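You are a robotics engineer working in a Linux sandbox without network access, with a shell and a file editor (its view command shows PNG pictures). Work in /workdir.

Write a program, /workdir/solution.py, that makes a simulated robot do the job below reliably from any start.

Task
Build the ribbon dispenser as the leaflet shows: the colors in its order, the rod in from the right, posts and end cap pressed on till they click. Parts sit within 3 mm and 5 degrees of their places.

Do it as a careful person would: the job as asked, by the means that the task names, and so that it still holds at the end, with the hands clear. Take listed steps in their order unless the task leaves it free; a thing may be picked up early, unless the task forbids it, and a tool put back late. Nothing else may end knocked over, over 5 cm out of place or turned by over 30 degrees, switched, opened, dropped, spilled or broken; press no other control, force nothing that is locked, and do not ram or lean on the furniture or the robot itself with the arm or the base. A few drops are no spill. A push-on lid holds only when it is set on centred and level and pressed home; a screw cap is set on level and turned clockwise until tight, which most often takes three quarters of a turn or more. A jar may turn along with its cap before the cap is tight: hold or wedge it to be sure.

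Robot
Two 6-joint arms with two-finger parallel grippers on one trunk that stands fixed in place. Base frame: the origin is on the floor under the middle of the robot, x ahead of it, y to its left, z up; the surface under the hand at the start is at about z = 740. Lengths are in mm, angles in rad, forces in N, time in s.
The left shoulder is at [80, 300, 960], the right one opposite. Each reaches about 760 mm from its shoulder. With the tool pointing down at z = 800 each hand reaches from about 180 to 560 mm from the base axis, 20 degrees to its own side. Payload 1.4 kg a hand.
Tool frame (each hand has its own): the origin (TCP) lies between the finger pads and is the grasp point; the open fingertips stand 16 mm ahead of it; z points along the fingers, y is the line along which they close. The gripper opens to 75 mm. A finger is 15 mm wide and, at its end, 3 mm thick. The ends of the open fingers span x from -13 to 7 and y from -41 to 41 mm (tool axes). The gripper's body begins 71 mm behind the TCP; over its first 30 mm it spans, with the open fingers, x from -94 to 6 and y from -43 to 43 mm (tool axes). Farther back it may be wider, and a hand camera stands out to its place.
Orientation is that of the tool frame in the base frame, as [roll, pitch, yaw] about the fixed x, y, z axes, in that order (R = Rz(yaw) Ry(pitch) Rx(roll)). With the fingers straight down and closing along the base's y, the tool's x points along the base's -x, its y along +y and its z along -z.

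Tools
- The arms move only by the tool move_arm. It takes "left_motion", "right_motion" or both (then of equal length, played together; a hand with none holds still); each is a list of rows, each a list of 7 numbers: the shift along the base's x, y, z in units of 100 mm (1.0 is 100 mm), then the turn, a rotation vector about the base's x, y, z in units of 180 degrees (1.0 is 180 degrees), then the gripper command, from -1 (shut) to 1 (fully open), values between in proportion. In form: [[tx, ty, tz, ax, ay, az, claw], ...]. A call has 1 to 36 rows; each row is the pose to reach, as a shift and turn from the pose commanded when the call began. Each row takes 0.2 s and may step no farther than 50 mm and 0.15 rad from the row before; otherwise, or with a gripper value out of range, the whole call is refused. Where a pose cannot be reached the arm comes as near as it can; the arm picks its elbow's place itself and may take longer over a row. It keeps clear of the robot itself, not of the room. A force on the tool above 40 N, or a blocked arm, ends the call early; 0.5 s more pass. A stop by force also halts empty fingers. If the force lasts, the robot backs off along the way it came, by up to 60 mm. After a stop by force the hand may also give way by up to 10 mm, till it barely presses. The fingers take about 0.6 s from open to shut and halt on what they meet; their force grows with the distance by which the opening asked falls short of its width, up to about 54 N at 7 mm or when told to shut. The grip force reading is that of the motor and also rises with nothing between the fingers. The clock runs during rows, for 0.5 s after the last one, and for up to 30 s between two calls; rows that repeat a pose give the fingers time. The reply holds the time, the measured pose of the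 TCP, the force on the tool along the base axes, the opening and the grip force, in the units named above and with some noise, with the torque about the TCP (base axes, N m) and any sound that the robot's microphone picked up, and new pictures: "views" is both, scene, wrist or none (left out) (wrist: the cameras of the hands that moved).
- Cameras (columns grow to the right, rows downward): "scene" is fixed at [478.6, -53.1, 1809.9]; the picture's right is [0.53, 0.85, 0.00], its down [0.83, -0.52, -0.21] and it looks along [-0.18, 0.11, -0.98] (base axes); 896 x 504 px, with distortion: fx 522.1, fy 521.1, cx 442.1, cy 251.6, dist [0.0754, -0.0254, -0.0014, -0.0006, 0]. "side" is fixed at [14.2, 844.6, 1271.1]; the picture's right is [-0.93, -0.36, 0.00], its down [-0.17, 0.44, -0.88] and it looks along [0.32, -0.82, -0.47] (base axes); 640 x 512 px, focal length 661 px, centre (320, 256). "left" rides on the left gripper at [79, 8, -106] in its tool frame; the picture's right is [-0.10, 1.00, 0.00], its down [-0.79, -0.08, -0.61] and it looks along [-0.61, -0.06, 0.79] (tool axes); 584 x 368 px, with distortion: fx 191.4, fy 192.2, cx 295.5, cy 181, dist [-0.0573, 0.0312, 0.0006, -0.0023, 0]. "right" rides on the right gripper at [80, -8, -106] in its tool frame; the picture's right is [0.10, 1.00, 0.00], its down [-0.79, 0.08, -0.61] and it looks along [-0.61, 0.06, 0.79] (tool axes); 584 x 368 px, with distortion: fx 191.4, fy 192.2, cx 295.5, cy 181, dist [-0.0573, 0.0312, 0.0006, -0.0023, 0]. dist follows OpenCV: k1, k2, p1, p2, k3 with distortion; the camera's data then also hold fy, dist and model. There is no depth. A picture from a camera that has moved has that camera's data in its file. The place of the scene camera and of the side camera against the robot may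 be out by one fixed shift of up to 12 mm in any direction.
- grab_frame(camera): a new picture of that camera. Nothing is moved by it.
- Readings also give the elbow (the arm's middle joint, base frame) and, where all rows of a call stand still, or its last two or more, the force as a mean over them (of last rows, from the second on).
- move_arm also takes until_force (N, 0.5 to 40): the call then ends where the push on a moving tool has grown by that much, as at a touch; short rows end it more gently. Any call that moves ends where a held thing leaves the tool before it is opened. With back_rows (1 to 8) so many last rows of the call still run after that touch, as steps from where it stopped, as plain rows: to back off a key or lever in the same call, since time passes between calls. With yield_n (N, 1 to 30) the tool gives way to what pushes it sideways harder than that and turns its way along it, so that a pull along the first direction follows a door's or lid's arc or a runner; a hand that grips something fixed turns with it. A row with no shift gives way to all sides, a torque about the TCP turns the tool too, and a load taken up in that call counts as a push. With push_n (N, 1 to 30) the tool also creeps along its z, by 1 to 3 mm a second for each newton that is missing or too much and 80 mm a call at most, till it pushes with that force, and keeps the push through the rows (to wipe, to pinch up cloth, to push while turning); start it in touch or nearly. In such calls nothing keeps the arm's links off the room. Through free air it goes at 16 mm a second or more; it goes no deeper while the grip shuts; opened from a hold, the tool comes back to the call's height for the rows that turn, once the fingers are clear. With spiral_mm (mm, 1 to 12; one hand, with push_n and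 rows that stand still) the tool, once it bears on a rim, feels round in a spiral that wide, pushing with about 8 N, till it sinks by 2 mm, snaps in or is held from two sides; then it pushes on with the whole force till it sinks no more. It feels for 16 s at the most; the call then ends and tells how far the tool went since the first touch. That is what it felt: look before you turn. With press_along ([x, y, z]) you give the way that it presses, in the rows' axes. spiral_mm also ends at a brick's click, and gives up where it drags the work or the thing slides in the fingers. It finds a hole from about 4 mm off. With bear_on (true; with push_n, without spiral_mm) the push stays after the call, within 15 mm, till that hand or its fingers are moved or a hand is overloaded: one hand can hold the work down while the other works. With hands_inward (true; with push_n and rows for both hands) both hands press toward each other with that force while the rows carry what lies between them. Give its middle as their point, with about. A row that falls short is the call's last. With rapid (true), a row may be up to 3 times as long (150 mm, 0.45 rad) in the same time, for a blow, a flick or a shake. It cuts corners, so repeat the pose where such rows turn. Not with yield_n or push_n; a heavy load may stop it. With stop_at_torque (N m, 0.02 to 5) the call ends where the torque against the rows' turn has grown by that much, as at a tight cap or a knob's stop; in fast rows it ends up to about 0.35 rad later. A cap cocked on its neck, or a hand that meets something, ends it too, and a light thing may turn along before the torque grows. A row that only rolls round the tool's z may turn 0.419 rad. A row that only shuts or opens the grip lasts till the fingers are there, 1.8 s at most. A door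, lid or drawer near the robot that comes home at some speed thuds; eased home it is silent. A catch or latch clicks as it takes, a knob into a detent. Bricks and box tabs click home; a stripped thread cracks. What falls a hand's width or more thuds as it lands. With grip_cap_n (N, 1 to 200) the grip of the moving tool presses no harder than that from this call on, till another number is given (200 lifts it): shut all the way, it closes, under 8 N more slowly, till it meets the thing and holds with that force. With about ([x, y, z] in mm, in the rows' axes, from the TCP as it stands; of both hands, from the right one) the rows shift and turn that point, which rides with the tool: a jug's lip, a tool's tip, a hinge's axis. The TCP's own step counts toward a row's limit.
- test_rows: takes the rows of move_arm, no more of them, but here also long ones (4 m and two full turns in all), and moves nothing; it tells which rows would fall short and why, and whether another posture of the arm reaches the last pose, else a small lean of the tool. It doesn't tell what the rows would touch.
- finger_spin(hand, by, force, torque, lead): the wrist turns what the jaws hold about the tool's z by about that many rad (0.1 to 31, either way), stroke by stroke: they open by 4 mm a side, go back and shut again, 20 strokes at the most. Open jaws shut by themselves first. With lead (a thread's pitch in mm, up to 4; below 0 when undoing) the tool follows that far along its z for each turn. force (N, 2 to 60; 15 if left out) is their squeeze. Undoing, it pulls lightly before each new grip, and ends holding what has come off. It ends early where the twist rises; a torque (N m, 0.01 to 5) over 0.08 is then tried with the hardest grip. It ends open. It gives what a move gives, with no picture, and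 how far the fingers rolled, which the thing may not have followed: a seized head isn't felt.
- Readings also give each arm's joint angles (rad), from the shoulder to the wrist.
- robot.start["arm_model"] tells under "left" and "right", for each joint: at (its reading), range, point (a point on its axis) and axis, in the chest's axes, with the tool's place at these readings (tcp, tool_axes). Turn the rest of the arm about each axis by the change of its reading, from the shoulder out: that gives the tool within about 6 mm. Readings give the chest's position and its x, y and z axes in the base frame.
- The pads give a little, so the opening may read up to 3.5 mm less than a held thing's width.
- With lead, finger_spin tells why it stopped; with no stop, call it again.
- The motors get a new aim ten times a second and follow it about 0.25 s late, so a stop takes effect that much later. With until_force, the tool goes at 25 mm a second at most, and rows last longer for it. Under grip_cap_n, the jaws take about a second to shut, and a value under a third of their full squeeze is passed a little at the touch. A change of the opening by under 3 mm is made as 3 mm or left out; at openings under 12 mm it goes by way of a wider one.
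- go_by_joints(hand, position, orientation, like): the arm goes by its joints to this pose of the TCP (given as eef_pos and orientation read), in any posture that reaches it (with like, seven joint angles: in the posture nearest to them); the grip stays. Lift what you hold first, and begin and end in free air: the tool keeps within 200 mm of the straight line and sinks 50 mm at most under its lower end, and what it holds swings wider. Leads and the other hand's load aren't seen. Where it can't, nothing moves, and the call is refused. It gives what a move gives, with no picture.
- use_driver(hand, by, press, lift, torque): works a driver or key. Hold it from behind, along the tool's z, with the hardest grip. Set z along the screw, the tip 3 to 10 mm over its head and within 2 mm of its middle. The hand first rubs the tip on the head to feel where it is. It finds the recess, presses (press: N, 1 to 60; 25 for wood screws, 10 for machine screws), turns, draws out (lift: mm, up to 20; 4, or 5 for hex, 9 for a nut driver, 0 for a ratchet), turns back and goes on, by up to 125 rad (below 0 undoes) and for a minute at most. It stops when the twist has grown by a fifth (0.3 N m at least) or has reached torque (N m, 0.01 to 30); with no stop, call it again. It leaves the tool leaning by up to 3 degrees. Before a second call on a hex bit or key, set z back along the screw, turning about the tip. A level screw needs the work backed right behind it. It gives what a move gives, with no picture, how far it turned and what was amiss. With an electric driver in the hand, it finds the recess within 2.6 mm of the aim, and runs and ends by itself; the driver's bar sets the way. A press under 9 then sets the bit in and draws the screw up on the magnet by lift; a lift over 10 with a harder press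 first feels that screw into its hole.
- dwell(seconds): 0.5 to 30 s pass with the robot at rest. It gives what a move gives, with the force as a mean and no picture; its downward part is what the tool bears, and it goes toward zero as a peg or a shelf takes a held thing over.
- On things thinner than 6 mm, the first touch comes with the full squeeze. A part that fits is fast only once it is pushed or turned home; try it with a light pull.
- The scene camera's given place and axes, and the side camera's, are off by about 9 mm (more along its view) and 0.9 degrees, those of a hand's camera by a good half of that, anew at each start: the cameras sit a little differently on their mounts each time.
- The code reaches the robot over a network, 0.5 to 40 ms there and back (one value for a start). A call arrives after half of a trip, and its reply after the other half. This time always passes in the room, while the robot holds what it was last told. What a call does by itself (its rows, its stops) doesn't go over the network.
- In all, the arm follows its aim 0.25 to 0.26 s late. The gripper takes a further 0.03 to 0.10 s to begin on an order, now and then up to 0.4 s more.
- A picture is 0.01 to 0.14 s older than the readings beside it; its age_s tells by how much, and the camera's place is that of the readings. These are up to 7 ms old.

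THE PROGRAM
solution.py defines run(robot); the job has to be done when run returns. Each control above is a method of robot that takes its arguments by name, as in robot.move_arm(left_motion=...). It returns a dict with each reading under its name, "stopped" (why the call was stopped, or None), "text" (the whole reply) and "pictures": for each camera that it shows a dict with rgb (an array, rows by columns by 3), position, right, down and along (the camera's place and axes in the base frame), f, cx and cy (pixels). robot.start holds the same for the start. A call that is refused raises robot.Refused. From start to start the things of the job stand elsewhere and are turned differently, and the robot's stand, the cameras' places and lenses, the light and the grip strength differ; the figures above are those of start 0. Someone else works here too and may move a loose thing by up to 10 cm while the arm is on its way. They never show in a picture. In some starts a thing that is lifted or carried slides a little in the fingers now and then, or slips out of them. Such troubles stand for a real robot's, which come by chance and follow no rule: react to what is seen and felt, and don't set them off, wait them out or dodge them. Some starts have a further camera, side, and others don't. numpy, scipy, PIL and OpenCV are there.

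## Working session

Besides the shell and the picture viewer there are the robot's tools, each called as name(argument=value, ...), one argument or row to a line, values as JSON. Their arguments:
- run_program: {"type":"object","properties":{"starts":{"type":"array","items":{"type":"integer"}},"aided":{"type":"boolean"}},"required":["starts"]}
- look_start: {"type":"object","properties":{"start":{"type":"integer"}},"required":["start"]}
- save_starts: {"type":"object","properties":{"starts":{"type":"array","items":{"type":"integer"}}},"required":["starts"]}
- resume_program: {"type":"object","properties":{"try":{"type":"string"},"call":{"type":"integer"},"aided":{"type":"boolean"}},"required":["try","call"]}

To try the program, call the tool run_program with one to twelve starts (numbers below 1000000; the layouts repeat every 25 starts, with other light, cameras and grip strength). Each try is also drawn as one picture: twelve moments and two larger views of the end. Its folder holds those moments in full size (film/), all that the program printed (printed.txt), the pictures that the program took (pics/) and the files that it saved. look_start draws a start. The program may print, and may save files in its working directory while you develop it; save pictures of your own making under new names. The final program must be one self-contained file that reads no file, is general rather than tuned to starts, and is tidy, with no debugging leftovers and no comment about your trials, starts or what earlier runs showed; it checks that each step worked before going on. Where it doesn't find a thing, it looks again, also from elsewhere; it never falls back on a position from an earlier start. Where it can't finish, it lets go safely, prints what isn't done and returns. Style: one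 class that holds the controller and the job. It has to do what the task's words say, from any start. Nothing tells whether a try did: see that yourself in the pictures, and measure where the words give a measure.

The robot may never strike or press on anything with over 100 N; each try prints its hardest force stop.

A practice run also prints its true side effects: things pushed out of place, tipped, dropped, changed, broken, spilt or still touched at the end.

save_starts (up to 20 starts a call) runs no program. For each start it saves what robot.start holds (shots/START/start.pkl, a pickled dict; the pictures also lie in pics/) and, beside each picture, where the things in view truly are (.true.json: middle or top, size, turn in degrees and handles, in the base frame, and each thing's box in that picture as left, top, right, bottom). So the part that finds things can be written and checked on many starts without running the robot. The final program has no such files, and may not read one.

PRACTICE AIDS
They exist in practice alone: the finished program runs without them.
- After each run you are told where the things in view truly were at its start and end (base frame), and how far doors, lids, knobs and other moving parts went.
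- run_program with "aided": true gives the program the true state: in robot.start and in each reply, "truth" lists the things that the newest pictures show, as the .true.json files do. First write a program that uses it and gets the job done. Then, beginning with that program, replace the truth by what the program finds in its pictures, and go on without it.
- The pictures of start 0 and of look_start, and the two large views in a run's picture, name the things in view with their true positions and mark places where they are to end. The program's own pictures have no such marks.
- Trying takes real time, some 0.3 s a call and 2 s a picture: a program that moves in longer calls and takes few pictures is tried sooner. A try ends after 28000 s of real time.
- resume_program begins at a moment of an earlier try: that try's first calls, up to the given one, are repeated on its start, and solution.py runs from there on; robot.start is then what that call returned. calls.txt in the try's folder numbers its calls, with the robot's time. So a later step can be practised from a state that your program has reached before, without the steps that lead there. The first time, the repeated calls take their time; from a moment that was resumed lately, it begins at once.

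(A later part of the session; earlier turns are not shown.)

```bash
cd /workdir && ls && wc -l src/*.py xlib.py solution.py && cat mk.sh
```

```text
all.py
armfit.py
armfit2.py
ba.py
crop.py
dev.py
devv.py
e1.py
e2.py
explib.py
geofit.py
kin.py
mk.sh
mont.py
off.py
pics
resume.txt
runs
shots
solution.py
src
src_old
start0
t1.py
t10.py
t11.py
t12.py
t13.py
t14.py
t15.py
t16.py
t2.py
t3.py
t4.py
t5.py
t6.py
t7.py
t8.py
t9.py
tmp
x1.py
x2.py
x3.py
x4.py
x5.py
xlib.py
zoom.py
   105 src/a_geo.py
    57 src/b_arm.py
   197 src/b_shapes.py
   189 src/c_view.py
   114 src/c_wfind.py
   113 src/c_wparts.py
   235 src/d_belief.py
   100 src/d_ground.py
   595 src/e_control.py
   164 src/f_job.py
   114 xlib.py
  1983 solution.py
  3966 total
#!/bin/sh
cat src/*.py xlib.py $1 > solution.py && python3 -c "import ast;ast.parse(open('solution.py').read())"
```

```bash
cd /workdir && cat src/a_geo.py src/b_arm.py src/b_shapes.py
```

```text
import functools
import itertools

import cv2
import numpy as np
from scipy.spatial import ConvexHull
from scipy.spatial.transform import Rotation

DEG = np.pi / 180
EX, EY, EZ = np.eye(3)
TABLE = 740.0


# ---------------------------------------------------------------- rigid motions

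def unit(v):
    v = np.asarray(v, float)
    return v / np.maximum(np.linalg.norm(v, axis=-1, keepdims=True), 1e-12)


def rot(v):
    """The rotation matrix of a rotation vector."""
    return cv2.Rodrigues(np.asarray(v, float))[0]


def rotvec(R):
    return Rotation.from_matrix(R).as_rotvec()


def frame(p=(0, 0, 0), R=None):
    M = np.eye(4)
    M[:3, 3] = p
    if R is not None:
        M[:3, :3] = R
    return M


def flat(p, yaw):
    return frame(p, rot(EZ * yaw))


def inv(M):
    return frame(-M[:3, :3].T @ M[:3, 3], M[:3, :3].T)


def apply(M, P):
    return np.asarray(P, float) @ M[:3, :3].T + M[:3, 3]


def nudge(d):
    """The motion of six numbers: a shift and a rotation vector."""
    return frame(d[:3], rot(d[3:]))


def gap(A, B):
    """The six numbers that lead from frame A to frame B, in A's axes."""
    D = inv(A) @ B
    return np.r_[D[:3, 3], rotvec(D[:3, :3])]


def adjoint(M):
    """Takes a small motion in the axes of frame M to the same motion about the origin."""
    A = np.zeros((6, 6))
    A[:3, :3] = A[3:, 3:] = M[:3, :3]
    A[:3, 3:] = np.cross(M[:3, 3], M[:3, :3].T).T
    return A


def shifted(M, d):
    """One frame or an array of them, shifted by d."""
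    M = M.copy()
    M[..., :3, 3] += d
    return M


def turn_onto(a, b):
    """The least rotation that takes direction a to direction b."""
    return rot(unit(np.cross(a, b)) * np.arctan2(np.linalg.norm(np.cross(a, b)), np.dot(a, b)))


def grid(*axes):
    """All combinations of the values along some axes, one to a row."""
    return np.array(list(itertools.product(*axes)), float)


def spaced(first, last, pitch):
    return np.linspace(first, last, int(np.ceil(abs(last - first) / pitch)) + 1)


def yaw_of(M):
    return np.arctan2(M[1, 0], M[0, 0])


def wrap(a):
    return (a + np.pi) % (2 * np.pi) - np.pi


def squared(R):
    u, _, v = np.linalg.svd(R)
    return u @ v


def sigma(shift, turn):
    """Standard deviations of a pose from millimetres and degrees."""
    return np.r_[np.broadcast_to(shift, 3), np.broadcast_to(turn, 3) * DEG].astype(float)


# ---------------------------------------------------------------- the arms

UPPER_ARM, FOREARM, WRIST = 264.0, (245.0, 60.0), 74.0
TOOL_FROM_WRIST = np.array([44.0, 0.0, 166.3])
TOOL_AHEAD = np.array([[0, 0, 1.0], [0, 1, 0], [-1, 0, 0]])
TOOL_DOWN = np.diag([-1.0, 1, -1])
JOINT_LOW = np.array([-2.58, -1.535, 0.035, -1.535, -1.535, -2.059])
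JOINT_HIGH = np.array([2.58, 2.059, 3.054, 1.535, 1.535, 2.059])
JOINT_STIFFNESS = np.array([80.0, 80.0, 80.0, 10.0, 10.0, 10.0])


def chain(side, q):
    """The tool's frame, and each joint's point and axis. q is as `joints` gives it; side is 1 (left) or -1."""
    R, p = rot(EZ * q[0]), np.array([60.0, 300.0 * side, 960.0])
    points, axes = [p], [EZ]
    links = ((20, 0, 0), (0, 0, UPPER_ARM), (FOREARM[0], 0, FOREARM[1]), (WRIST, 0, 0), (0, 0, 0))
    for link, axis, angle in zip(links, (EY, EY, EY, EZ, EX), (q[1], q[2] - np.pi / 2, q[3], q[4], q[5])):
        p = p + R @ link
        points.append(p)
        axes.append(R @ axis)
        R = R @ rot(axis * angle)
    R = R @ TOOL_AHEAD
    return frame(p + R @ TOOL_FROM_WRIST, R), np.array(points), np.array(axes)


def joints(side, M):
    """Joint angles (elbow up) for one tool frame or an array of them, and how far the elbow is from being stretched."""
    w = M[..., :3, 3] - M[..., :3, :3] @ TOOL_FROM_WRIST - (60.0, 300.0 * side, 960.0)
    swing = np.arctan2(w[..., 1], w[..., 0])
    c, s = np.cos(swing)[..., None], np.sin(swing)[..., None]
    x, y, z = np.moveaxis(M[..., :3, :3] @ TOOL_AHEAD.T, -2, 0)
    ahead, across = c * x + s * y, c * y - s * x
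    pitch = np.arctan2(-z[..., 0], ahead[..., 0])
    bend, roll = np.arcsin(np.clip(across[..., 0], -1, 1)), np.arctan2(-across[..., 2], across[..., 1])
    out, up = np.hypot(w[..., 0], w[..., 1]) - 20 - WRIST * np.cos(pitch), w[..., 2] + WRIST * np.sin(pitch)
    span, fore = np.hypot(out, up), np.hypot(*FOREARM)
    fold = np.arccos(np.clip((span ** 2 - UPPER_ARM ** 2 - fore ** 2) / (2 * UPPER_ARM * fore), -1, 1))
    shoulder = np.arctan2(out, up) - np.arctan2(fore * np.sin(fold), UPPER_ARM + fore * np.cos(fold))
    elbow = fold + np.arctan2(FOREARM[1], FOREARM[0])
    return np.stack([swing, shoulder, elbow, pitch - shoulder - elbow + np.pi / 2, bend, roll], -1), fold


def gravity_torques(side, q):
    """The torque of the arm's own weight on each joint, in N m."""
    M, p, axes = chain(side, q)
    middles = np.array([(p[1] + p[2]) / 2, (p[2] + p[3]) / 2, p[3], apply(M, (-44, 0, -110))])
    masses = np.array([1.2, 1.0, 0.4, 1.0]) * (np.arange(6)[:, None] <= (1, 2, 2, 5))
    lever = np.einsum("jk,jkc->jc", masses, middles - p[:, None])
    return 0.00981 * (lever[:, 0] * axes[:, 1] - lever[:, 1] * axes[:, 0])


def hand_axes(yaw, lean=0.0, toward=None):
    """Fingers down with the camera looking toward `yaw`, then leaning by `lean` toward the bearing `toward`."""
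    toward = yaw if toward is None else toward
    return rot(lean * np.array([np.sin(toward), -np.cos(toward), 0])) @ rot(EZ * yaw) @ TOOL_DOWN


# ---------------------------------------------------------------- the look of things

# Per material: log brightness, log red/green and log blue/green against the table, and their spreads.
MATERIALS = {
    "table": (0.00, 0.00, 0.00, 0.15, 0.015),
    "felt": (-0.50, -0.20, -0.05, 0.15, 0.025),
    "wood": (-0.24, 0.19, -0.25, 0.15, 0.035),
    "holder": (-0.62, 0.16, -0.23, 0.30, 0.06),
    "slot": (-1.37, 0.27, -0.34, 0.30, 0.10),
    "white": (0.13, -0.01, 0.03, 0.13, 0.025),
    "card": (0.00, 0.01, -0.03, 0.15, 0.035),
    "pink": (-0.42, 0.49, 0.24, 0.18, 0.05),
    "green": (-0.41, -0.55, -0.24, 0.18, 0.08),
    "yellow": (-0.13, 0.18, -0.88, 0.15, 0.10),
    "purple": (-0.78, 0.27, 0.61, 0.18, 0.06),
    "walnut": (-1.05, 0.21, -0.14, 0.22, 0.06),
    "brass": (-0.47, 0.13, -0.68, 0.35, 0.22),
    "steel": (-0.12, -0.03, 0.02, 0.35, 0.04),
    "bore": (-1.30, 0.05, -0.05, 0.55, 0.20),
    "hand": (-0.95, -0.01, 0.03, 0.25, 0.05),
    "unknown": (0.00, 0.00, 0.00, 99.0, 99.0),
}
MATERIAL = {name: i for i, name in enumerate(MATERIALS)}
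TINT = np.array([m[:3] for m in MATERIALS.values()])
TINT_SPREAD = np.array([(m[3], m[4], m[4]) for m in MATERIALS.values()])
TO_TINT = np.array([[0, 1, 0], [1, -1, 0], [0, -1, 1]], float)


class Solid:
    """A convex piece of a thing; `trust` weighs its edges in a fit."""

    def __init__(self, points, material, trust=1.0):
        points = np.asarray(points, float)
        hull = ConvexHull(points)
        _, first, face = np.unique(np.round(hull.equations, 4) + 0.0, axis=0, return_index=True, return_inverse=True)
        face = face.ravel()
        self.normals, self.offsets = hull.equations[first, :3], -hull.equations[first, 3]
        edges = [(s[(k + 1) % 3], s[(k + 2) % 3], face[i], face[j])
                 for i, s in enumerate(hull.simplices) for k, j in enumerate(hull.neighbors[i])
                 if i < j and face[i] != face[j]]
        a, b, self.face_a, self.face_b = np.array(edges).T
        self.ends = np.stack([points[a], points[b]], 1)
        self.sharp = np.sum(self.normals[self.face_a] * self.normals[self.face_b], 1) < 0.8
        self.points = points[hull.vertices]
        self.middle = (points.min(0) + points.max(0)) / 2
        self.radius = np.linalg.norm(points - self.middle, axis=1).max()
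        self.material, self.trust = MATERIAL[material], trust


def box(x, y, z, material, trust=1.0):
    return Solid(list(itertools.product(x, y, z)), material, trust)


def about(middle, size):
    return middle - size / 2, middle + size / 2


def lathe(profile, material, at=(0, 0, 0), axis=2, trust=1.0, sides=24):
    """A turned piece from (place along the axis, radius) pairs."""
    a = (np.arange(sides) + 0.5) * 2 * np.pi / sides
    grow = 2 / (1 + np.cos(np.pi / sides))
    rings = np.concatenate([np.c_[grow * r * np.cos(a), grow * r * np.sin(a), np.full(sides, z)] for z, r in profile])
    return Solid(np.roll(rings, axis + 1, 1) + at, material, trust)


def prism(x, outline, material, trust=1.0):
    return Solid([(u, y, z) for u in x for y, z in outline], material, trust)


# The base: x runs to the dispenser's right, y to its back, z up from the table.
BASE_HALF, BASE_TOP = (108.0, 68.0), 26.0
SLOT_X, SLOT_Y, SLOT_FLOOR = 42.0 * np.arange(-2, 3), 20.0, 14.0
BAY_X = (SLOT_X[1:] + SLOT_X[:-1]) / 2
PEG_X, PEG_Y, PEG_TOP = (-84.0, 84.0), -48.0, 36.0
REST_Z = 54.0
# Parts have their middle as origin. The axis of a divider, spool, rod or cap is its x, that of a post its z.
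DIVIDER_HALF, DIVIDER_HOLE = (3.0, 35.0, 31.0), 10.5
SPOOL_R, SPOOL_HALF = 28.0, 15.0
ROD_HALF, ROD_R, HEAD_R, HEAD_FROM = 105.0, 3.0, 11.0, 89.0
CAP_HALF, CAP_R = 11.0, 11.0
POST_HALF, POST_R, POST_SHOULDER = 15.0, 8.0, 4.0
BAR_HALF = (98.0, 9.0, 4.5)
BOARD_HALF, BOARD_TOP = (130.0, 110.0), 8.0
RACK_X, RACK_Y = 46.0 * np.arange(-2, 3), -55.0
NEST_X, NEST_Y, NEST_Z = 64.0 * np.arange(-1.5, 2), 61.3, 36.0
ROD_REST, BAR_REST, CAP_REST = (0.0, 71.3, 24.0), (0.0, 5.3, 20.5), (75.0, -70.4, 19.0)
STUD_X, STUD_Y = (-80.0, -10.0), -70.0
# The leaflet: its printed areas (left, right, bottom, top, darkness), and each bay's spool in its two largest drawings.
SHEET_HALF, SHEET_HEIGHT, SHEET_LEAN = 210.0, 297.0, 60 * DEG
SHEET_PRINT = ((-200, 66, 276, 294, 0.4), (-198, -135, 172, 205, 0.6), (-112, -52, 168, 212, 0.25), (-35, 30, 170, 212, 0.35),
               (48, 108, 172, 210, 0.25), (142, 198, 162, 222, 0.35), (-197, -133, 35, 75, 0.25), (-114, -50, 35, 75, 0.35),
               (-32, 68, 42, 98, 0.75), (87, 195, 29, 99, 0.8))
SHEET_SPOOLS = (((108, 74), (-6.5, 90.5)), ((130, 74), (11.5, 85.5)), ((151, 74), (28.5, 80.5)), ((172.5, 74), (45.5, 76)))
RIBBONS = ("green", "pink", "purple", "yellow")
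# A finger from its tip back: the tool's z, the span in x, and its faces' distances from the pad's plane.
FINGER = ((15.5, -1.5, 4.3, 0, 2.6), (10, -6.5, 5.5, 0, 3.4), (-5, -20, 5.6, 0, 6.1), (-18, -31, 6.2, 0.6, 8.6),
          (-32, -44, 6.2, 1.2, 15), (-45, -60, 6.2, 1.3, 20.4), (-56, -100, 6.2, 1.3, 26), (-70, -100, 6.2, 1.3, 28))
HAND_BALLS = np.array([(x, side * y, z, r) for side in (-1, 1) for x, y, z, r in (
    (-5, 20, 0, 24), (-22, 28, -38, 30), (-72, 24, -76, 38), (-16, 24, -80, 38), (-44, 0, -130, 36), (-44, 0, -168, 44),
    (35, 4, -120, 18), (87, 8, -117, 22))], float)


def base_shape():
    solids = [box(about(0, 2 * BASE_HALF[0]), about(0, 2 * BASE_HALF[1]), (0, BASE_TOP), "wood")]
    solids += [box(about(x, 6.8), about(SLOT_Y, 71.0), (BASE_TOP - 1, BASE_TOP + 0.05), "slot") for x in SLOT_X]
    wedge = ((11, BASE_TOP), (23, BASE_TOP), (23, BASE_TOP + 8.5))
    solids += [prism(about(x, 35.0), [(SLOT_Y + s * y, z) for y, z in wedge], "wood", 0.0) for x in BAY_X for s in (-1, 1)]
    solids += [lathe([(BASE_TOP, 2.8), (PEG_TOP - 1, 2.8), (PEG_TOP, 1.8)], "brass", (x, PEG_Y, 0), sides=12) for x in PEG_X]
    return solids


def divider_shape():
    t, w, h = DIVIDER_HALF
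    corner = [(s * (w - 12 + 12 * np.cos(a)), h - 12 + 12 * np.sin(a)) for s in (-1, 1) for a in np.linspace(0, np.pi / 2, 5)]
    return [prism((-t, t), corner + [(-w, -h), (w, -h)], "white"),
            lathe([(-t - 0.05, 4.8), (t + 0.05, 4.8)], "bore", (0, 0, DIVIDER_HOLE), 0, 0.5, 12)]


def spool_shape(colour):
    w = SPOOL_HALF
    return [lathe([(-w + 1.6, SPOOL_R - 1.4), (w - 1.6, SPOOL_R - 1.4)], colour, axis=0, sides=36),
            lathe([(-w, SPOOL_R), (-w + 1.6, SPOOL_R)], "card", axis=0, sides=36),
            lathe([(w - 1.6, SPOOL_R), (w, SPOOL_R)], "card", axis=0, sides=36),
            lathe([(-w - 0.05, 7.2), (w + 0.05, 7.2)], "bore", axis=0)]


def rod_shape():
    return [lathe([(-ROD_HALF, 0.9), (-ROD_HALF + 6, ROD_R), (HEAD_FROM, ROD_R)], "steel", axis=0),
            lathe([(HEAD_FROM, HEAD_R), (ROD_HALF, HEAD_R)], "steel", axis=0)]


def cap_shape():
    return [lathe([(-CAP_HALF, 8.1), (-CAP_HALF + 3.8, CAP_R), (CAP_HALF, CAP_R)], "walnut", axis=0),
            lathe([(0, 4.3), (CAP_HALF + 0.05, 4.3)], "bore", axis=0, trust=0.3)]


def post_shape():
    return [lathe([(-POST_HALF, POST_R), (POST_SHOULDER, POST_R)], "brass"),
            lathe([(POST_SHOULDER, 3.0), (POST_HALF - 4, 3.0), (POST_HALF, 1.2)], "brass", sides=12),
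            lathe([(-POST_HALF - 0.05, 4.3), (0, 4.3)], "bore", trust=0.3, sides=12)]


def bar_shape():
    x, y, z = BAR_HALF
    return [box((-x, x), (-y, y), (-z, z), "walnut")] + [
        lathe([(-z - 0.05, 3.5), (z + 0.05, 3.5)], "bore", (u, 0, 0), trust=0.5, sides=12) for u in PEG_X]


def plate():
    return box(about(0, 2 * BOARD_HALF[0]), about(0, 2 * BOARD_HALF[1]), (0, BOARD_TOP), "felt")


def spool_board_shape():
    solids = [plate()]
    solids += [box(about(x + s * 6.6, 6.0), about(RACK_Y, 70.0), (BOARD_TOP, 20), "holder", 0.5) for x in RACK_X for s in (-1, 1)]
    solids += [box(about(x, 36.0), about(NEST_Y + s * 18.0, 9.0), (BOARD_TOP, 17), "holder", 0.0) for x in NEST_X for s in (-1, 1)]
    return solids


def rod_board_shape():
    solids = [plate()]
    solids += [box(about(x, 10.0), about(BAR_REST[1], 40.0), (BOARD_TOP, 16), "holder", 0.5) for x in (-60, 60)]
    for x in (-70, 50):
        solids.append(box(about(x, 10.0), about(ROD_REST[1], 40.0), (BOARD_TOP, 20), "holder", 0.5))
        solids += [box(about(x, 10.0), about(ROD_REST[1] + s * 7.8, 8.8), (20, 25), "holder", 0.5) for s in (-1, 1)]
    solids += [box(about(CAP_REST[0], 30.0), about(STUD_Y + s * 12.0, 6.0), (BOARD_TOP, 12), "holder", 0.5) for s in (-1, 1)]
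    solids += [lathe([(BOARD_TOP, 2.3), (16, 2.3)], "holder", (x, STUD_Y, 0), trust=0.5, sides=12) for x in STUD_X]
    return solids


def on_sheet(u, v):
    """The point of the leaning leaflet that lies u to the right of its middle and v up from its foot."""
    return np.stack(np.broadcast_arrays(u, v * np.cos(SHEET_LEAN), v * np.sin(SHEET_LEAN)), -1)


def leaflet_shape():
    marks = np.linspace(-3, SHEET_HEIGHT + 10, 13)
    return [Solid([on_sheet(u, v) + (0, y, 0) for u, v, y in grid((-SHEET_HALF - 5, SHEET_HALF + 5), band, (0, 5))], "unknown", 0.0)
            for band in zip(marks, marks[1:])]


def trunk_shape():
    return [box((-100, 166), (-440, 440), (780, 860), "unknown", 0.0)] + [
        lathe([(860, 55.0), (1020, 55.0)], "unknown", (60, y, 0), trust=0.0, sides=12) for y in (-300, 300)]


def finger_shape(side):
    """A finger in the tool's axes, its pad at y = 0 and its back toward `side`."""
    return [Solid([(x, side * y, level[0]) for level in pair for x in level[1:3] for y in level[3:]], "hand", float(pair[1][0] > -50))
            for pair in zip(FINGER, FINGER[1:])]


def palm_shape():
    return [box((-94, 6), (-48, 48), (-101, -60), "hand", 0.0),
            lathe([(-200, 32.0), (-101, 32.0)], "hand", (-44, 0, 0), trust=0.0, sides=12)]
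```

```bash
cd /workdir && cat src/c_view.py src/c_wfind.py src/c_wparts.py
```

```text
# ---------------------------------------------------------------- pictures

class Picture:
    """One picture with its lens. `pose` is the camera's frame as the robot gave it."""

    def __init__(self, data):
        self.rgb = np.asarray(data["rgb"], np.float32)
        self.focal = np.array([data["f"], data.get("fy", data["f"])], float)
        self.centre = np.array([data["cx"], data["cy"]], float) - 0.5
        self.lens = np.array(data.get("dist", np.zeros(5)), float)
        self.size, self.tint = np.array(self.rgb.shape[1::-1]), None
        self.pose = frame(data["position"], squared(np.array([data["right"], data["down"], data["along"]]).T))
        corners = self.rays(np.array([(0, 0), (1, 0), (0, 1), (1, 1)]) * self.size)
        self.field = (corners[:, :2] / corners[:, 2:]).max(0), (corners[:, :2] / corners[:, 2:]).min(0)

    def bend(self, xy):
        k1, k2, p1, p2, k3 = self.lens
        x, y = xy[..., 0], xy[..., 1]
        r = x * x + y * y
        g = 1 + r * (k1 + r * (k2 + r * k3))
        return np.stack([x * g + 2 * p1 * x * y + p2 * (r + 2 * x * x), y * g + p1 * (r + 2 * y * y) + 2 * p2 * x * y], -1)

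    def pixels(self, Q):
        """Pixels of points in the camera's frame; those out of its field are held near its rim."""
        xy = Q[..., :2] / np.maximum(Q[..., 2:], 1e-3)
        return self.bend(np.clip(xy, 1.25 * self.field[1], 1.25 * self.field[0])) * self.focal + self.centre

    def rays(self, uv):
        """Unit rays through pixels, in the camera's frame."""
        aim = (np.asarray(uv, float) - self.centre) / self.focal
        xy = aim.copy()
        for _ in range(12):
            xy += 0.7 * (aim - self.bend(xy))
        return unit(np.concatenate([xy, np.ones_like(xy[..., :1])], -1))

    def inside(self, uv, margin=2):
        return np.all((uv >= margin) & (uv <= self.size - 1 - margin), -1)

    def read(self, uv, image=None):
        """Colours at an array (n, m, 2) of pixels."""
        return cv2.remap(self.rgb if image is None else image, uv.astype(np.float32), None, cv2.INTER_LINEAR,
                         borderMode=cv2.BORDER_REPLICATE)


class Body:
    """A thing, a hand or a camera. `local` is its frame in that of its parent."""

    def __init__(self, name, solids=(), local=None, parent=None):
        self.name, self.solids, self.parent = name, list(solids), parent
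        self.local = np.eye(4) if local is None else local
        self.state, self.lost = None, False

    @property
    def pose(self):
        return self.local if self.parent is None else self.parent.pose @ self.local

    @property
    def place(self):
        return self.pose[:3, 3]

    def line(self):
        """The body and those that it rides on."""
        return [self] + ([] if self.parent is None else self.parent.line())

    def twists(self):
        """How each of the body's own unknowns moves it, as columns of twists about the origin."""
        return adjoint(self.pose)

    def correct(self, d):
        self.local = self.local @ nudge(d)


def cast(bodies, eye, rays):
    """What rays from one point meet first: distance, index of the body, material and the face's upward part."""
    with np.errstate(divide="ignore"):
        depth = np.where(rays[:, 2] < 0, (TABLE - eye[2]) / rays[:, 2], np.inf)
    owner = np.full(len(rays), -1)
    material = np.where(np.isfinite(depth), MATERIAL["table"], MATERIAL["unknown"])
    upward = np.ones(len(rays))
    for index, body in enumerate(bodies):
        M = body.pose
        start, local = M[:3, :3].T @ (eye - M[:3, 3]), rays @ M[:3, :3]
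        for solid in body.solids:
            to = solid.middle - start
            spare = to @ to - solid.radius ** 2
            near = np.flatnonzero(local @ to > np.sqrt(spare)) if spare > 0 else np.arange(len(rays))
            room = solid.offsets - solid.normals @ start
            front = np.flatnonzero(room < 0)
            if not len(near) or not len(front):
                continue
            slope = local[near] @ solid.normals.T
            enter = room[front] / np.minimum(slope[:, front], -1e-9)
            face, t = enter.argmax(1), enter.max(1)
            hit = (t < depth[near]) & np.all(slope * t[:, None] <= room + 1e-4, 1)
            where = near[hit]
            depth[where], owner[where], material[where] = t[hit], index, solid.material
            upward[where] = solid.normals[front[face[hit]]] @ M[2, :3]
    return depth, owner, material, upward


def expected_tint(material, upward):
    """Mean and spread of the colour of faces; those that look sideways get less light."""
    tint, spread = TINT[material].copy(), TINT_SPREAD[material].copy()
    aside = np.clip(1 - upward, 0, 1.2)
    tint[:, 0] -= 0.5 * aside ** 1.3
    spread = np.hypot(spread, aside[:, None] * (0.2, 0.03, 0.04))
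    return tint, spread


class Edges:
    """Points on the edges of bodies as a camera should see them, with the change of colour across each."""

    def __init__(self, picture, eye, bodies, scene, spacing=3.0):
        self.picture = picture
        to_eye = inv(eye)
        found = [self.outline(k, j, solid, to_eye @ body.pose, spacing)
                 for k, body in enumerate(bodies) for j, solid in enumerate(body.solids) if solid.trust > 0]
        self.body, self.piece, self.point, self.trust, self.pixel, self.normal, seen = (
            np.concatenate(part) for part in zip(*found))
        far = np.linalg.norm(seen, axis=1)
        sides = [picture.rays(self.pixel + s * 1.3 * self.normal) for s in (-1, 1)]
        rays = np.concatenate([unit(seen)] + sides) @ eye[:3, :3].T
        depth, owner, material, upward = (a.reshape(3, -1) for a in cast(scene, eye[:3, 3], rays))
        (tint_a, spread_a), (tint_b, spread_b) = (expected_tint(material[s], upward[s]) for s in (1, 2))
        step, variance = tint_b - tint_a, spread_a ** 2 + spread_b ** 2 + 0.015 ** 2
        self.contrast = np.sqrt(np.sum(step ** 2 / variance, 1))
        self.filter = (step / variance) @ TO_TINT / np.maximum(self.contrast, 1e-3)[:, None] ** 2
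        own = np.array([scene.index(b) for b in bodies])[self.body]
        self.outward = (owner[1] == own).astype(float) - (owner[2] == own)
        clear = np.all((owner[1:] == own) | (depth[1:] > far - 3 - 0.03 * far), 0)
        known = np.all(material[1:] != MATERIAL["unknown"], 0)
        self.keep((depth[0] > far - 0.6) & clear & known & np.any(owner[1:] == own, 0) & (self.contrast > 1.3))

    def outline(self, k, j, solid, M, spacing):
        """Evenly spaced points on the outline and the creases of one solid, whose frame in the camera is M."""
        front = solid.normals @ inv(M)[:3, 3] > solid.offsets
        a, b = front[solid.face_a], front[solid.face_b]
        ends = solid.ends[(a != b) | (a & b & solid.sharp)]
        cuts = np.ceil(np.linalg.norm(ends[:, 1] - ends[:, 0], axis=1) / 8).astype(int)
        edge = np.repeat(np.arange(len(ends)), cuts)
        step = (ends[edge, 1] - ends[edge, 0]) / cuts[edge, None]
        begin = ends[edge, 0] + step * (np.arange(len(edge)) - (np.cumsum(cuts) - cuts)[edge])[:, None]
        near, far = (self.picture.pixels(apply(M, P)) for P in (begin, begin + step))
        length = np.linalg.norm(far - near, axis=1) * (self.picture.inside(near) | self.picture.inside(far))
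        total = np.cumsum(length)
        marks = np.arange(spacing / 2, total[-1] if len(total) else 0, spacing)
        at = np.searchsorted(total, marks)
        point = begin[at] + step[at] * (1 - (total[at] - marks) / length[at])[:, None]
        seen = apply(M, point)
        pixel = self.picture.pixels(seen)
        along = unit(self.picture.pixels(apply(M, point + 0.02 * step[at])) - pixel)
        good = self.picture.inside(pixel, 4) & (seen[:, 2] > 15)
        n = good.sum()
        return (np.full(n, k), np.full(n, j), point[good], np.full(n, solid.trust), pixel[good],
                along[good] @ np.array([[0, 1.0], [-1, 0]]), seen[good])

    def keep(self, which):
        for name, value in list(vars(self).items()):
            if isinstance(value, np.ndarray):
                setattr(self, name, value[which])

    def search(self, reach, count=4):
        """The best steps of the right colour within `reach` pixels of each point: their offsets and worth."""
        self.offset, self.worth = np.zeros((2, len(self.pixel), count))
        if not len(self.pixel):
            return
        s = np.arange(-np.ceil(reach) - 2, np.ceil(reach) + 2.1, 0.5)
        line = self.pixel[:, None] + s[None, :, None] * self.normal[:, None]
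        along = self.normal[:, None, ::-1] * (1, -1)
        colour = sum(self.picture.read(line + t * along) for t in (-1, 0, 1)) / 3 + 6
        logs = np.einsum("nsc,nc->ns", np.log(colour), self.filter)
        wide = logs[:, 6:] - logs[:, :-6]
        mean = (colour[:, 6:] + colour[:, :-6]) / 2
        before, here, after = (np.einsum("nsc,nc->ns", (colour[:, 4 + i:len(s) - 2 + i] - colour[:, 2 + i:len(s) - 4 + i]) / mean,
                                         self.filter) for i in (-1, 0, 1))
        peak = (here > before) & (here >= after) & (here > 0) & self.picture.inside(line[:, 3:-3], 1)
        strength = np.where(peak, np.clip(np.minimum(wide, 2.5 * here), 0, 1), 0)
        fine = 0.25 * (before - after) / np.minimum(before - 2 * here + after, -1e-9)
        order = np.argsort(-strength * np.exp(-0.5 * (s[3:-3] / (2 * reach)) ** 2), 1)[:, :count]
        self.offset = np.take_along_axis(s[3:-3] + np.clip(fine, -0.25, 0.25), order, 1)
        self.worth = np.clip((np.take_along_axis(strength, order, 1) - 0.1) / 0.45, 0, 1)

    def match(self, moved, width):
        """For points moved along their normals: the offset of the step that suits each best, and how well (0 to 1)."""
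        suit = self.worth * np.exp(-0.5 * ((self.offset - moved[:, None]) / width) ** 2)
        best = suit.argmax(1)[:, None]
        return np.take_along_axis(self.offset, best, 1)[:, 0], np.take_along_axis(suit, best, 1)[:, 0]


# ---------------------------------------------------------------- finding things by their colour

def tints(picture, eye, scene):
    """A picture's log colours against those of the table in it."""
    if picture.tint is not None:
        return picture.tint
    logs = np.log(cv2.GaussianBlur(picture.rgb, (0, 0), 0.7) + 6) @ TO_TINT.T.astype(np.float32)
    uv = grid(*(np.arange(4, n - 4, 9) for n in picture.size)).astype(int)
    rays = picture.rays(uv) @ eye[:3, :3].T
    depth, owner, _, _ = cast(scene, eye[:3, 3], rays)
    x, y, _ = (eye[:3, 3] + rays * np.minimum(depth, 1e4)[:, None]).T
    bare = (owner < 0) & (x > 250) & (x < 800) & (np.abs(y) < 560)
    sample = logs[uv[:, 1], uv[:, 0]][bare if bare.sum() > 20 else slice(None)][:1500]
    kin = np.exp(-0.5 * np.sum(((sample[:, None] - sample) / (0.25, 0.035, 0.035)) ** 2, 2))
    kin = kin[np.argmax(kin.sum(1) * np.exp(sample[:, 0]))]
    picture.tint = logs - kin @ sample / kin.sum()
    return picture.tint


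def unlikeness(tint, material, upward=0.7):
    """The squared distance of colours from that of a material, in spreads that allow for shade and cast."""
    mean, spread = expected_tint(np.atleast_1d(material), np.atleast_1d(upward))
    return np.sum(((tint - mean) / np.hypot(spread, (0.3, 0.035, 0.04))) ** 2, -1)


def colour_gain(picture, eye, part, others):
    """How much better a part accounts for the colours within its outline than what lies behind it, in squares of 3 pixels."""
    uv = picture.pixels(apply(inv(eye), part.points))
    pitch = max(np.sqrt(np.prod(np.ptp(uv, axis=0)) / 1200), 1.0)
    uv = grid(*(np.arange(low, high + 1, pitch) for low, high in zip(uv.min(0), uv.max(0))))
    uv = uv[picture.inside(uv)]
    if not len(uv):
        return 0.0
    rays, tint = picture.rays(uv) @ eye[:3, :3].T, picture.read(uv[None], tints(picture, eye, others))[0]
    far, _, *behind = cast(others, eye[:3, 3], rays)
    near, owner, *own = cast([part], eye[:3, 3], rays)
    gain = np.minimum(unlikeness(tint, *behind), 10) - np.minimum(unlikeness(tint, *own), 10)
    return gain[(owner == 0) & (near < far)].sum() / 10 * (pitch / 3) ** 2


def patches(picture, eye, material, scene):
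    """Patches of a material's colour that the scene does not account for: each one's rays and the height under it."""
    tint = tints(picture, eye, scene)
    misfit = unlikeness(tint, material)
    v, u = np.nonzero(misfit < 7)
    rays = picture.rays(np.c_[u, v]) @ eye[:3, :3].T
    depth, _, behind, upward = cast(scene, eye[:3, 3], rays)
    x, y, z = (eye[:3, 3] + rays * np.minimum(depth, 1e4)[:, None]).T
    new = (misfit[v, u] < unlikeness(tint[v, u], behind, upward) - 2) & (behind != MATERIAL["hand"])
    new &= (x > 150) & (x < 950) & (np.abs(y) < 780)
    mask = np.zeros(misfit.shape, np.uint8)
    mask[v[new], u[new]] = 1
    mask = cv2.morphologyEx(mask, cv2.MORPH_OPEN, np.ones((2, 2)))
    count, labels = cv2.connectedComponents(cv2.dilate(mask, np.ones((3, 3))))
    label = (labels * mask)[v, u]
    return [(rays[label == k], np.percentile(z[label == k], 30)) for k in np.flatnonzero(np.bincount(label, minlength=count) > 9) if k]


def guesses(picture, eye, part, scene):
    """Frames in which a part would fill the patches of its colour, the likeliest first."""
    outline = np.concatenate([s.points for s in part.solids if s.material == part.solids[0].material])
    start, found = eye[:3, 3], []
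    for rays, floor in patches(picture, eye, part.solids[0].material, scene):
        for stance in part.stances:
            level = floor + np.mean(apply(stance, outline)[:, 2])
            spots = (start + rays * (level - start[2]) / rays[:, 2:])[:, :2]
            middle, _, angle = cv2.minAreaRect(spots.astype(np.float32))
            for yaw in angle * DEG + part.bearings(stance):
                M = flat((*middle, floor), yaw)
                sight = apply(M @ stance, outline) - start
                shape = (start + sight * (level - start[2]) / sight[:, 2:])[:, :2] @ M[:2, :2]
                size = np.ptp(shape, axis=0)
                low, high = np.percentile(spots @ M[:2, :2], (0.3, 99.7), 0) - (shape.min(0), shape.max(0))
                if np.all((high - low > -0.65 * size) & (high - low < 1.2 * size + 10)):
                    ways = [(a, b) if abs(b - a) > 10 + 0.05 * s else ((a + b) / 2,) for a, b, s in zip(low, high, size)]
                    found += [(np.sum(np.abs(high - low) / (size + 10)), M @ frame((*d, 0)) @ stance) for d in grid(*ways)]
    return [M for _, M in sorted(found, key=lambda guess: guess[0])]


def ribbon_order(picture, eye, scene, places):
    """The ribbon colour at each of four sets of points, or None where the picture leaves a doubt."""
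    uv = picture.pixels(apply(inv(eye), places))
    tint = picture.read(uv, tints(picture, eye, scene))[..., 1:]
    hues = TINT[[MATERIAL[colour] for colour in RIBBONS], 1:]
    strength = np.minimum(np.linalg.norm(tint, axis=-1) / 0.3, 1) * picture.inside(uv)
    votes = np.mean(strength[..., None] * np.exp(8 * (unit(tint) @ unit(hues).T - 1)), 1)
    ranked = sorted((votes[range(4), order].sum(), order) for order in itertools.permutations(range(4)))
    return [RIBBONS[k] for k in ranked[-1][1]] if ranked[-1][0] - ranked[-2][0] > 0.25 else None


def find_leaflet(picture, eye):
    """The frame in which the leaflet's print matches a picture best, and how well (0 to 1)."""
    best, score = np.array([650.0, 30.0, -np.pi / 2]), 0.0
    scale = picture.focal[0] / np.linalg.norm(eye[:3, 3] - (*best[:2], TABLE))
    light = np.log(picture.rgb.min(2) + 20)
    dark = np.minimum(cv2.morphologyEx(light, cv2.MORPH_BLACKHAT, np.ones((int(75 * scale) | 1,) * 2)), 0.8)
    dark = np.maximum(dark - cv2.morphologyEx(dark, cv2.MORPH_OPEN, np.ones((int(25 * scale) | 1,) * 2)) / 2, 0)
    for pitch, steps in ((16.0, (15, 22, 6)), (10.0, (3, 3, 3)), (6.0, (3, 3, 3))):
        u, v = grid(spaced(-200, 200, pitch * 1.3), spaced(15, 290, pitch * 1.3)).T
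        ink = sum(shade * np.clip(0.5 + np.minimum(u - a, b - u) / pitch, 0, 1) * np.clip(0.5 + np.minimum(v - c, d - v) / pitch, 0, 1)
                  for a, b, c, d, shade in SHEET_PRINT)
        step = np.array([pitch, pitch, pitch / 160]) * (pitch / 16)
        trials = best + grid(*(np.arange(-n, n + 1) for n in steps)) * step
        turned = np.exp(1j * trials[:, 2:]) * (on_sheet(u, v)[:, :2] @ (1, 1j)) + trials[:, :2] @ [[1], [1j]]
        points = np.stack(np.broadcast_arrays(turned.real, turned.imag, TABLE + on_sheet(u, v)[:, 2]), -1)
        uv = picture.pixels(apply(inv(eye), points).astype(np.float32))
        seen, shade = picture.inside(uv), picture.read(uv, cv2.GaussianBlur(dark, (0, 0), 0.4 * pitch * scale))
        count = seen.sum(1, keepdims=True) + 1
        a, b = (seen * (w - np.sum(w * seen, 1, keepdims=True) / count) for w in (ink, shade))
        match = np.sum(a * b, 1) / np.sqrt((np.sum(a * a, 1) + 0.5) * (np.sum(b * b, 1) + 0.5)) * seen.mean(1) ** 0.2
        best, score = trials[match.argmax()], match.max()
    return flat((*best[:2], TABLE), best[2]), score


# ---------------------------------------------------------------- the parts

def turned(axis, degrees):
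    return frame(R=rot(axis * degrees * DEG))


def grips(point, across, width, depths, angles=range(0, 360, 10), demerit=0.0):
    """Ways to hold a part between pads that close along `across`: the tool's frame, the width held and a demerit.

    `point` lies that deep between the fingers, which come from above and turn about `across` by the angles.
    """
    down = frame(point, np.c_[np.cross(across, -EZ), across, -EZ])
    return [(down @ turned(EY, angle) @ frame((0, 0, -depth)), width, demerit + 0.25 * k)
            for k, depth in enumerate(depths) for angle in angles]


class Part(Body):
    """A loose thing: how it can lie, which turns leave it looking the same, and how it can be held.

    Let go at up to `rock` degrees from a stance, it falls into that stance.
    """

    def __init__(self, name, solids, stances=(np.eye(4),), axis=None, flips=(), holds=(), rock=0):
        super().__init__(name, solids)
        self.axis, self.lost, self.sure = axis, True, False
        self.level = len(stances) == 1 and axis is None
        points = np.concatenate([np.linspace(*edge, 2 + int(np.linalg.norm(edge[1] - edge[0]) / 8)) for s in solids for edge in s.ends])
        self.points = points[np.unique(np.round(points / 3), axis=0, return_index=True)[1]]
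        self.stances = [shifted(M, -EZ * apply(M, points)[:, 2].min()) for M in stances]
        self.flips = [np.eye(4)] + [turned(flip, 180) for flip in flips]
        spins = [np.eye(4)] if axis is None else [turned(axis, angle) for angle in range(0, 360, 15)]
        self.turns = np.array([flip @ spin for flip in self.flips for spin in spins])
        self.grips, self.widths, self.demerits = (np.array([hold[k] for hold in holds]) for k in range(3))
        if holds:
            apart = np.arccos(np.clip(self.grips[:, :3, 2] @ self.grips[:, :3, 2].T, -1, 1)) / DEG
            alike = (self.demerits[:, None] == self.demerits) & (apart < rock + 1)
            self.askew = np.where(alike, 0.6 * (apart / 10) ** 2, np.inf)

    def bearings(self, stance):
        """The turns about the vertical that make a difference to a stance."""
        up = stance[2, :3]
        if self.axis is not None and abs(up @ self.axis) > 0.99:
            return np.zeros(1)
        return np.arange(0, 180 if any(up @ flip[:3, :3] @ up > 0.99 for flip in self.flips[1:]) else 360, 30) * DEG

    def nearest(self, goal, M):
        """Of the frames in which the part looks as in `goal`, the one that is nearest to M."""
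        options = [goal @ flip for flip in self.flips]
        if self.axis is not None:
            options = [frame(G[:3, 3], turn_onto(M[:3, :3] @ self.axis, G[:3, :3] @ self.axis) @ M[:3, :3]) for G in options]
        return max(options, key=lambda G: np.sum(G[:3, :3] * M[:3, :3]))

    def play(self, shift, turn, pivot=None):
        """The motions of so many mm and degrees in the frame `pivot`, or in the room's axes; a round part has no roll."""
        motions = adjoint(inv(self.pose) @ (frame(self.place) if pivot is None else pivot)) * sigma(shift, turn)
        if self.axis is not None:
            motions[3:] -= np.outer(self.axis, self.axis @ motions[3:])
        return motions


UPRIGHT, SLANTS = np.eye(4), range(-60, 61, 10)


def base():
    """The base is held with a fingertip in each of two slots."""
    return Part("base", base_shape(), holds=[hold for x in BAY_X for across in (EX, -EX) for hold in
                                             grips((x, SLOT_Y, BASE_TOP - 3), across, 35, [12], range(-30, 41, 10))])


def divider():
    return Part("divider", divider_shape(), [UPRIGHT, turned(EY, 90)], None, [EZ],
                grips((0, 0, 11), EX, 6, [10], SLANTS) + grips((0, 0, 6), EY, 70, [11, 13.5, 15], demerit=2))


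def spool(colour):
    return Part(colour + " spool", spool_shape(colour), [UPRIGHT, turned(EY, 90)], EX, [EZ],
                grips((0, 0, 21), EX, 30, [10.5], SLANTS) + grips((0, 0, 0), EY, 56, [7, 11], demerit=2), 10)


def rod():
    return Part("rod", rod_shape(), [turned(EY, -2.4)], EX, (),
                grips((99, 0, 0), EY, 22, [9, 11], SLANTS) + grips((50, 0, 0), EY, 6, [10, 12], SLANTS, 1))


def cap():
    return Part("end cap", cap_shape(), [UPRIGHT, turned(EY, 90), turned(EY, -90)], EX, (),
                grips((0, 0, 0), EY, 22, [8, 10, 11.5, 13]), 20)


def post():
    return Part("post", post_shape(), [UPRIGHT, turned(EY, 90)], EZ, (), grips((0, 0, -5), EY, 16, [8, 10, 12]), 20)


def bar():
    return Part("bar", bar_shape(), [UPRIGHT, turned(EX, 90)], None, [EX, EY, EZ], grips((0, 0, 0), EY, 18, [8, 11, 13], SLANTS))


class Seat:
    """Where a part belongs, in the base's axes, and by how many mm and degrees it can `rattle` there.

    It goes in along `way`, `lift` mm higher than it rests, and enters a hole at each of the `gates`, so many mm from home.
    It is let go `drop` mm from home, or pressed on if it `clicks`.
    """

    def __init__(self, name, parts, place, rattle, way, gates, lift=0.0, drop=0.0, clicks=False, arms=("left", "right")):
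        self.name, self.parts, self.local, self.rattle, self.way, self.gates = name, parts, frame(place), rattle, way, gates
        self.lift, self.drop, self.clicks, self.arms, self.part = lift, drop, clicks, arms, None

    def before(self, left, aside=0):
        """The part's frame on its way in, `left` mm from home."""
        return shifted(self.local, aside + self.lift * EZ - left * self.way)
```

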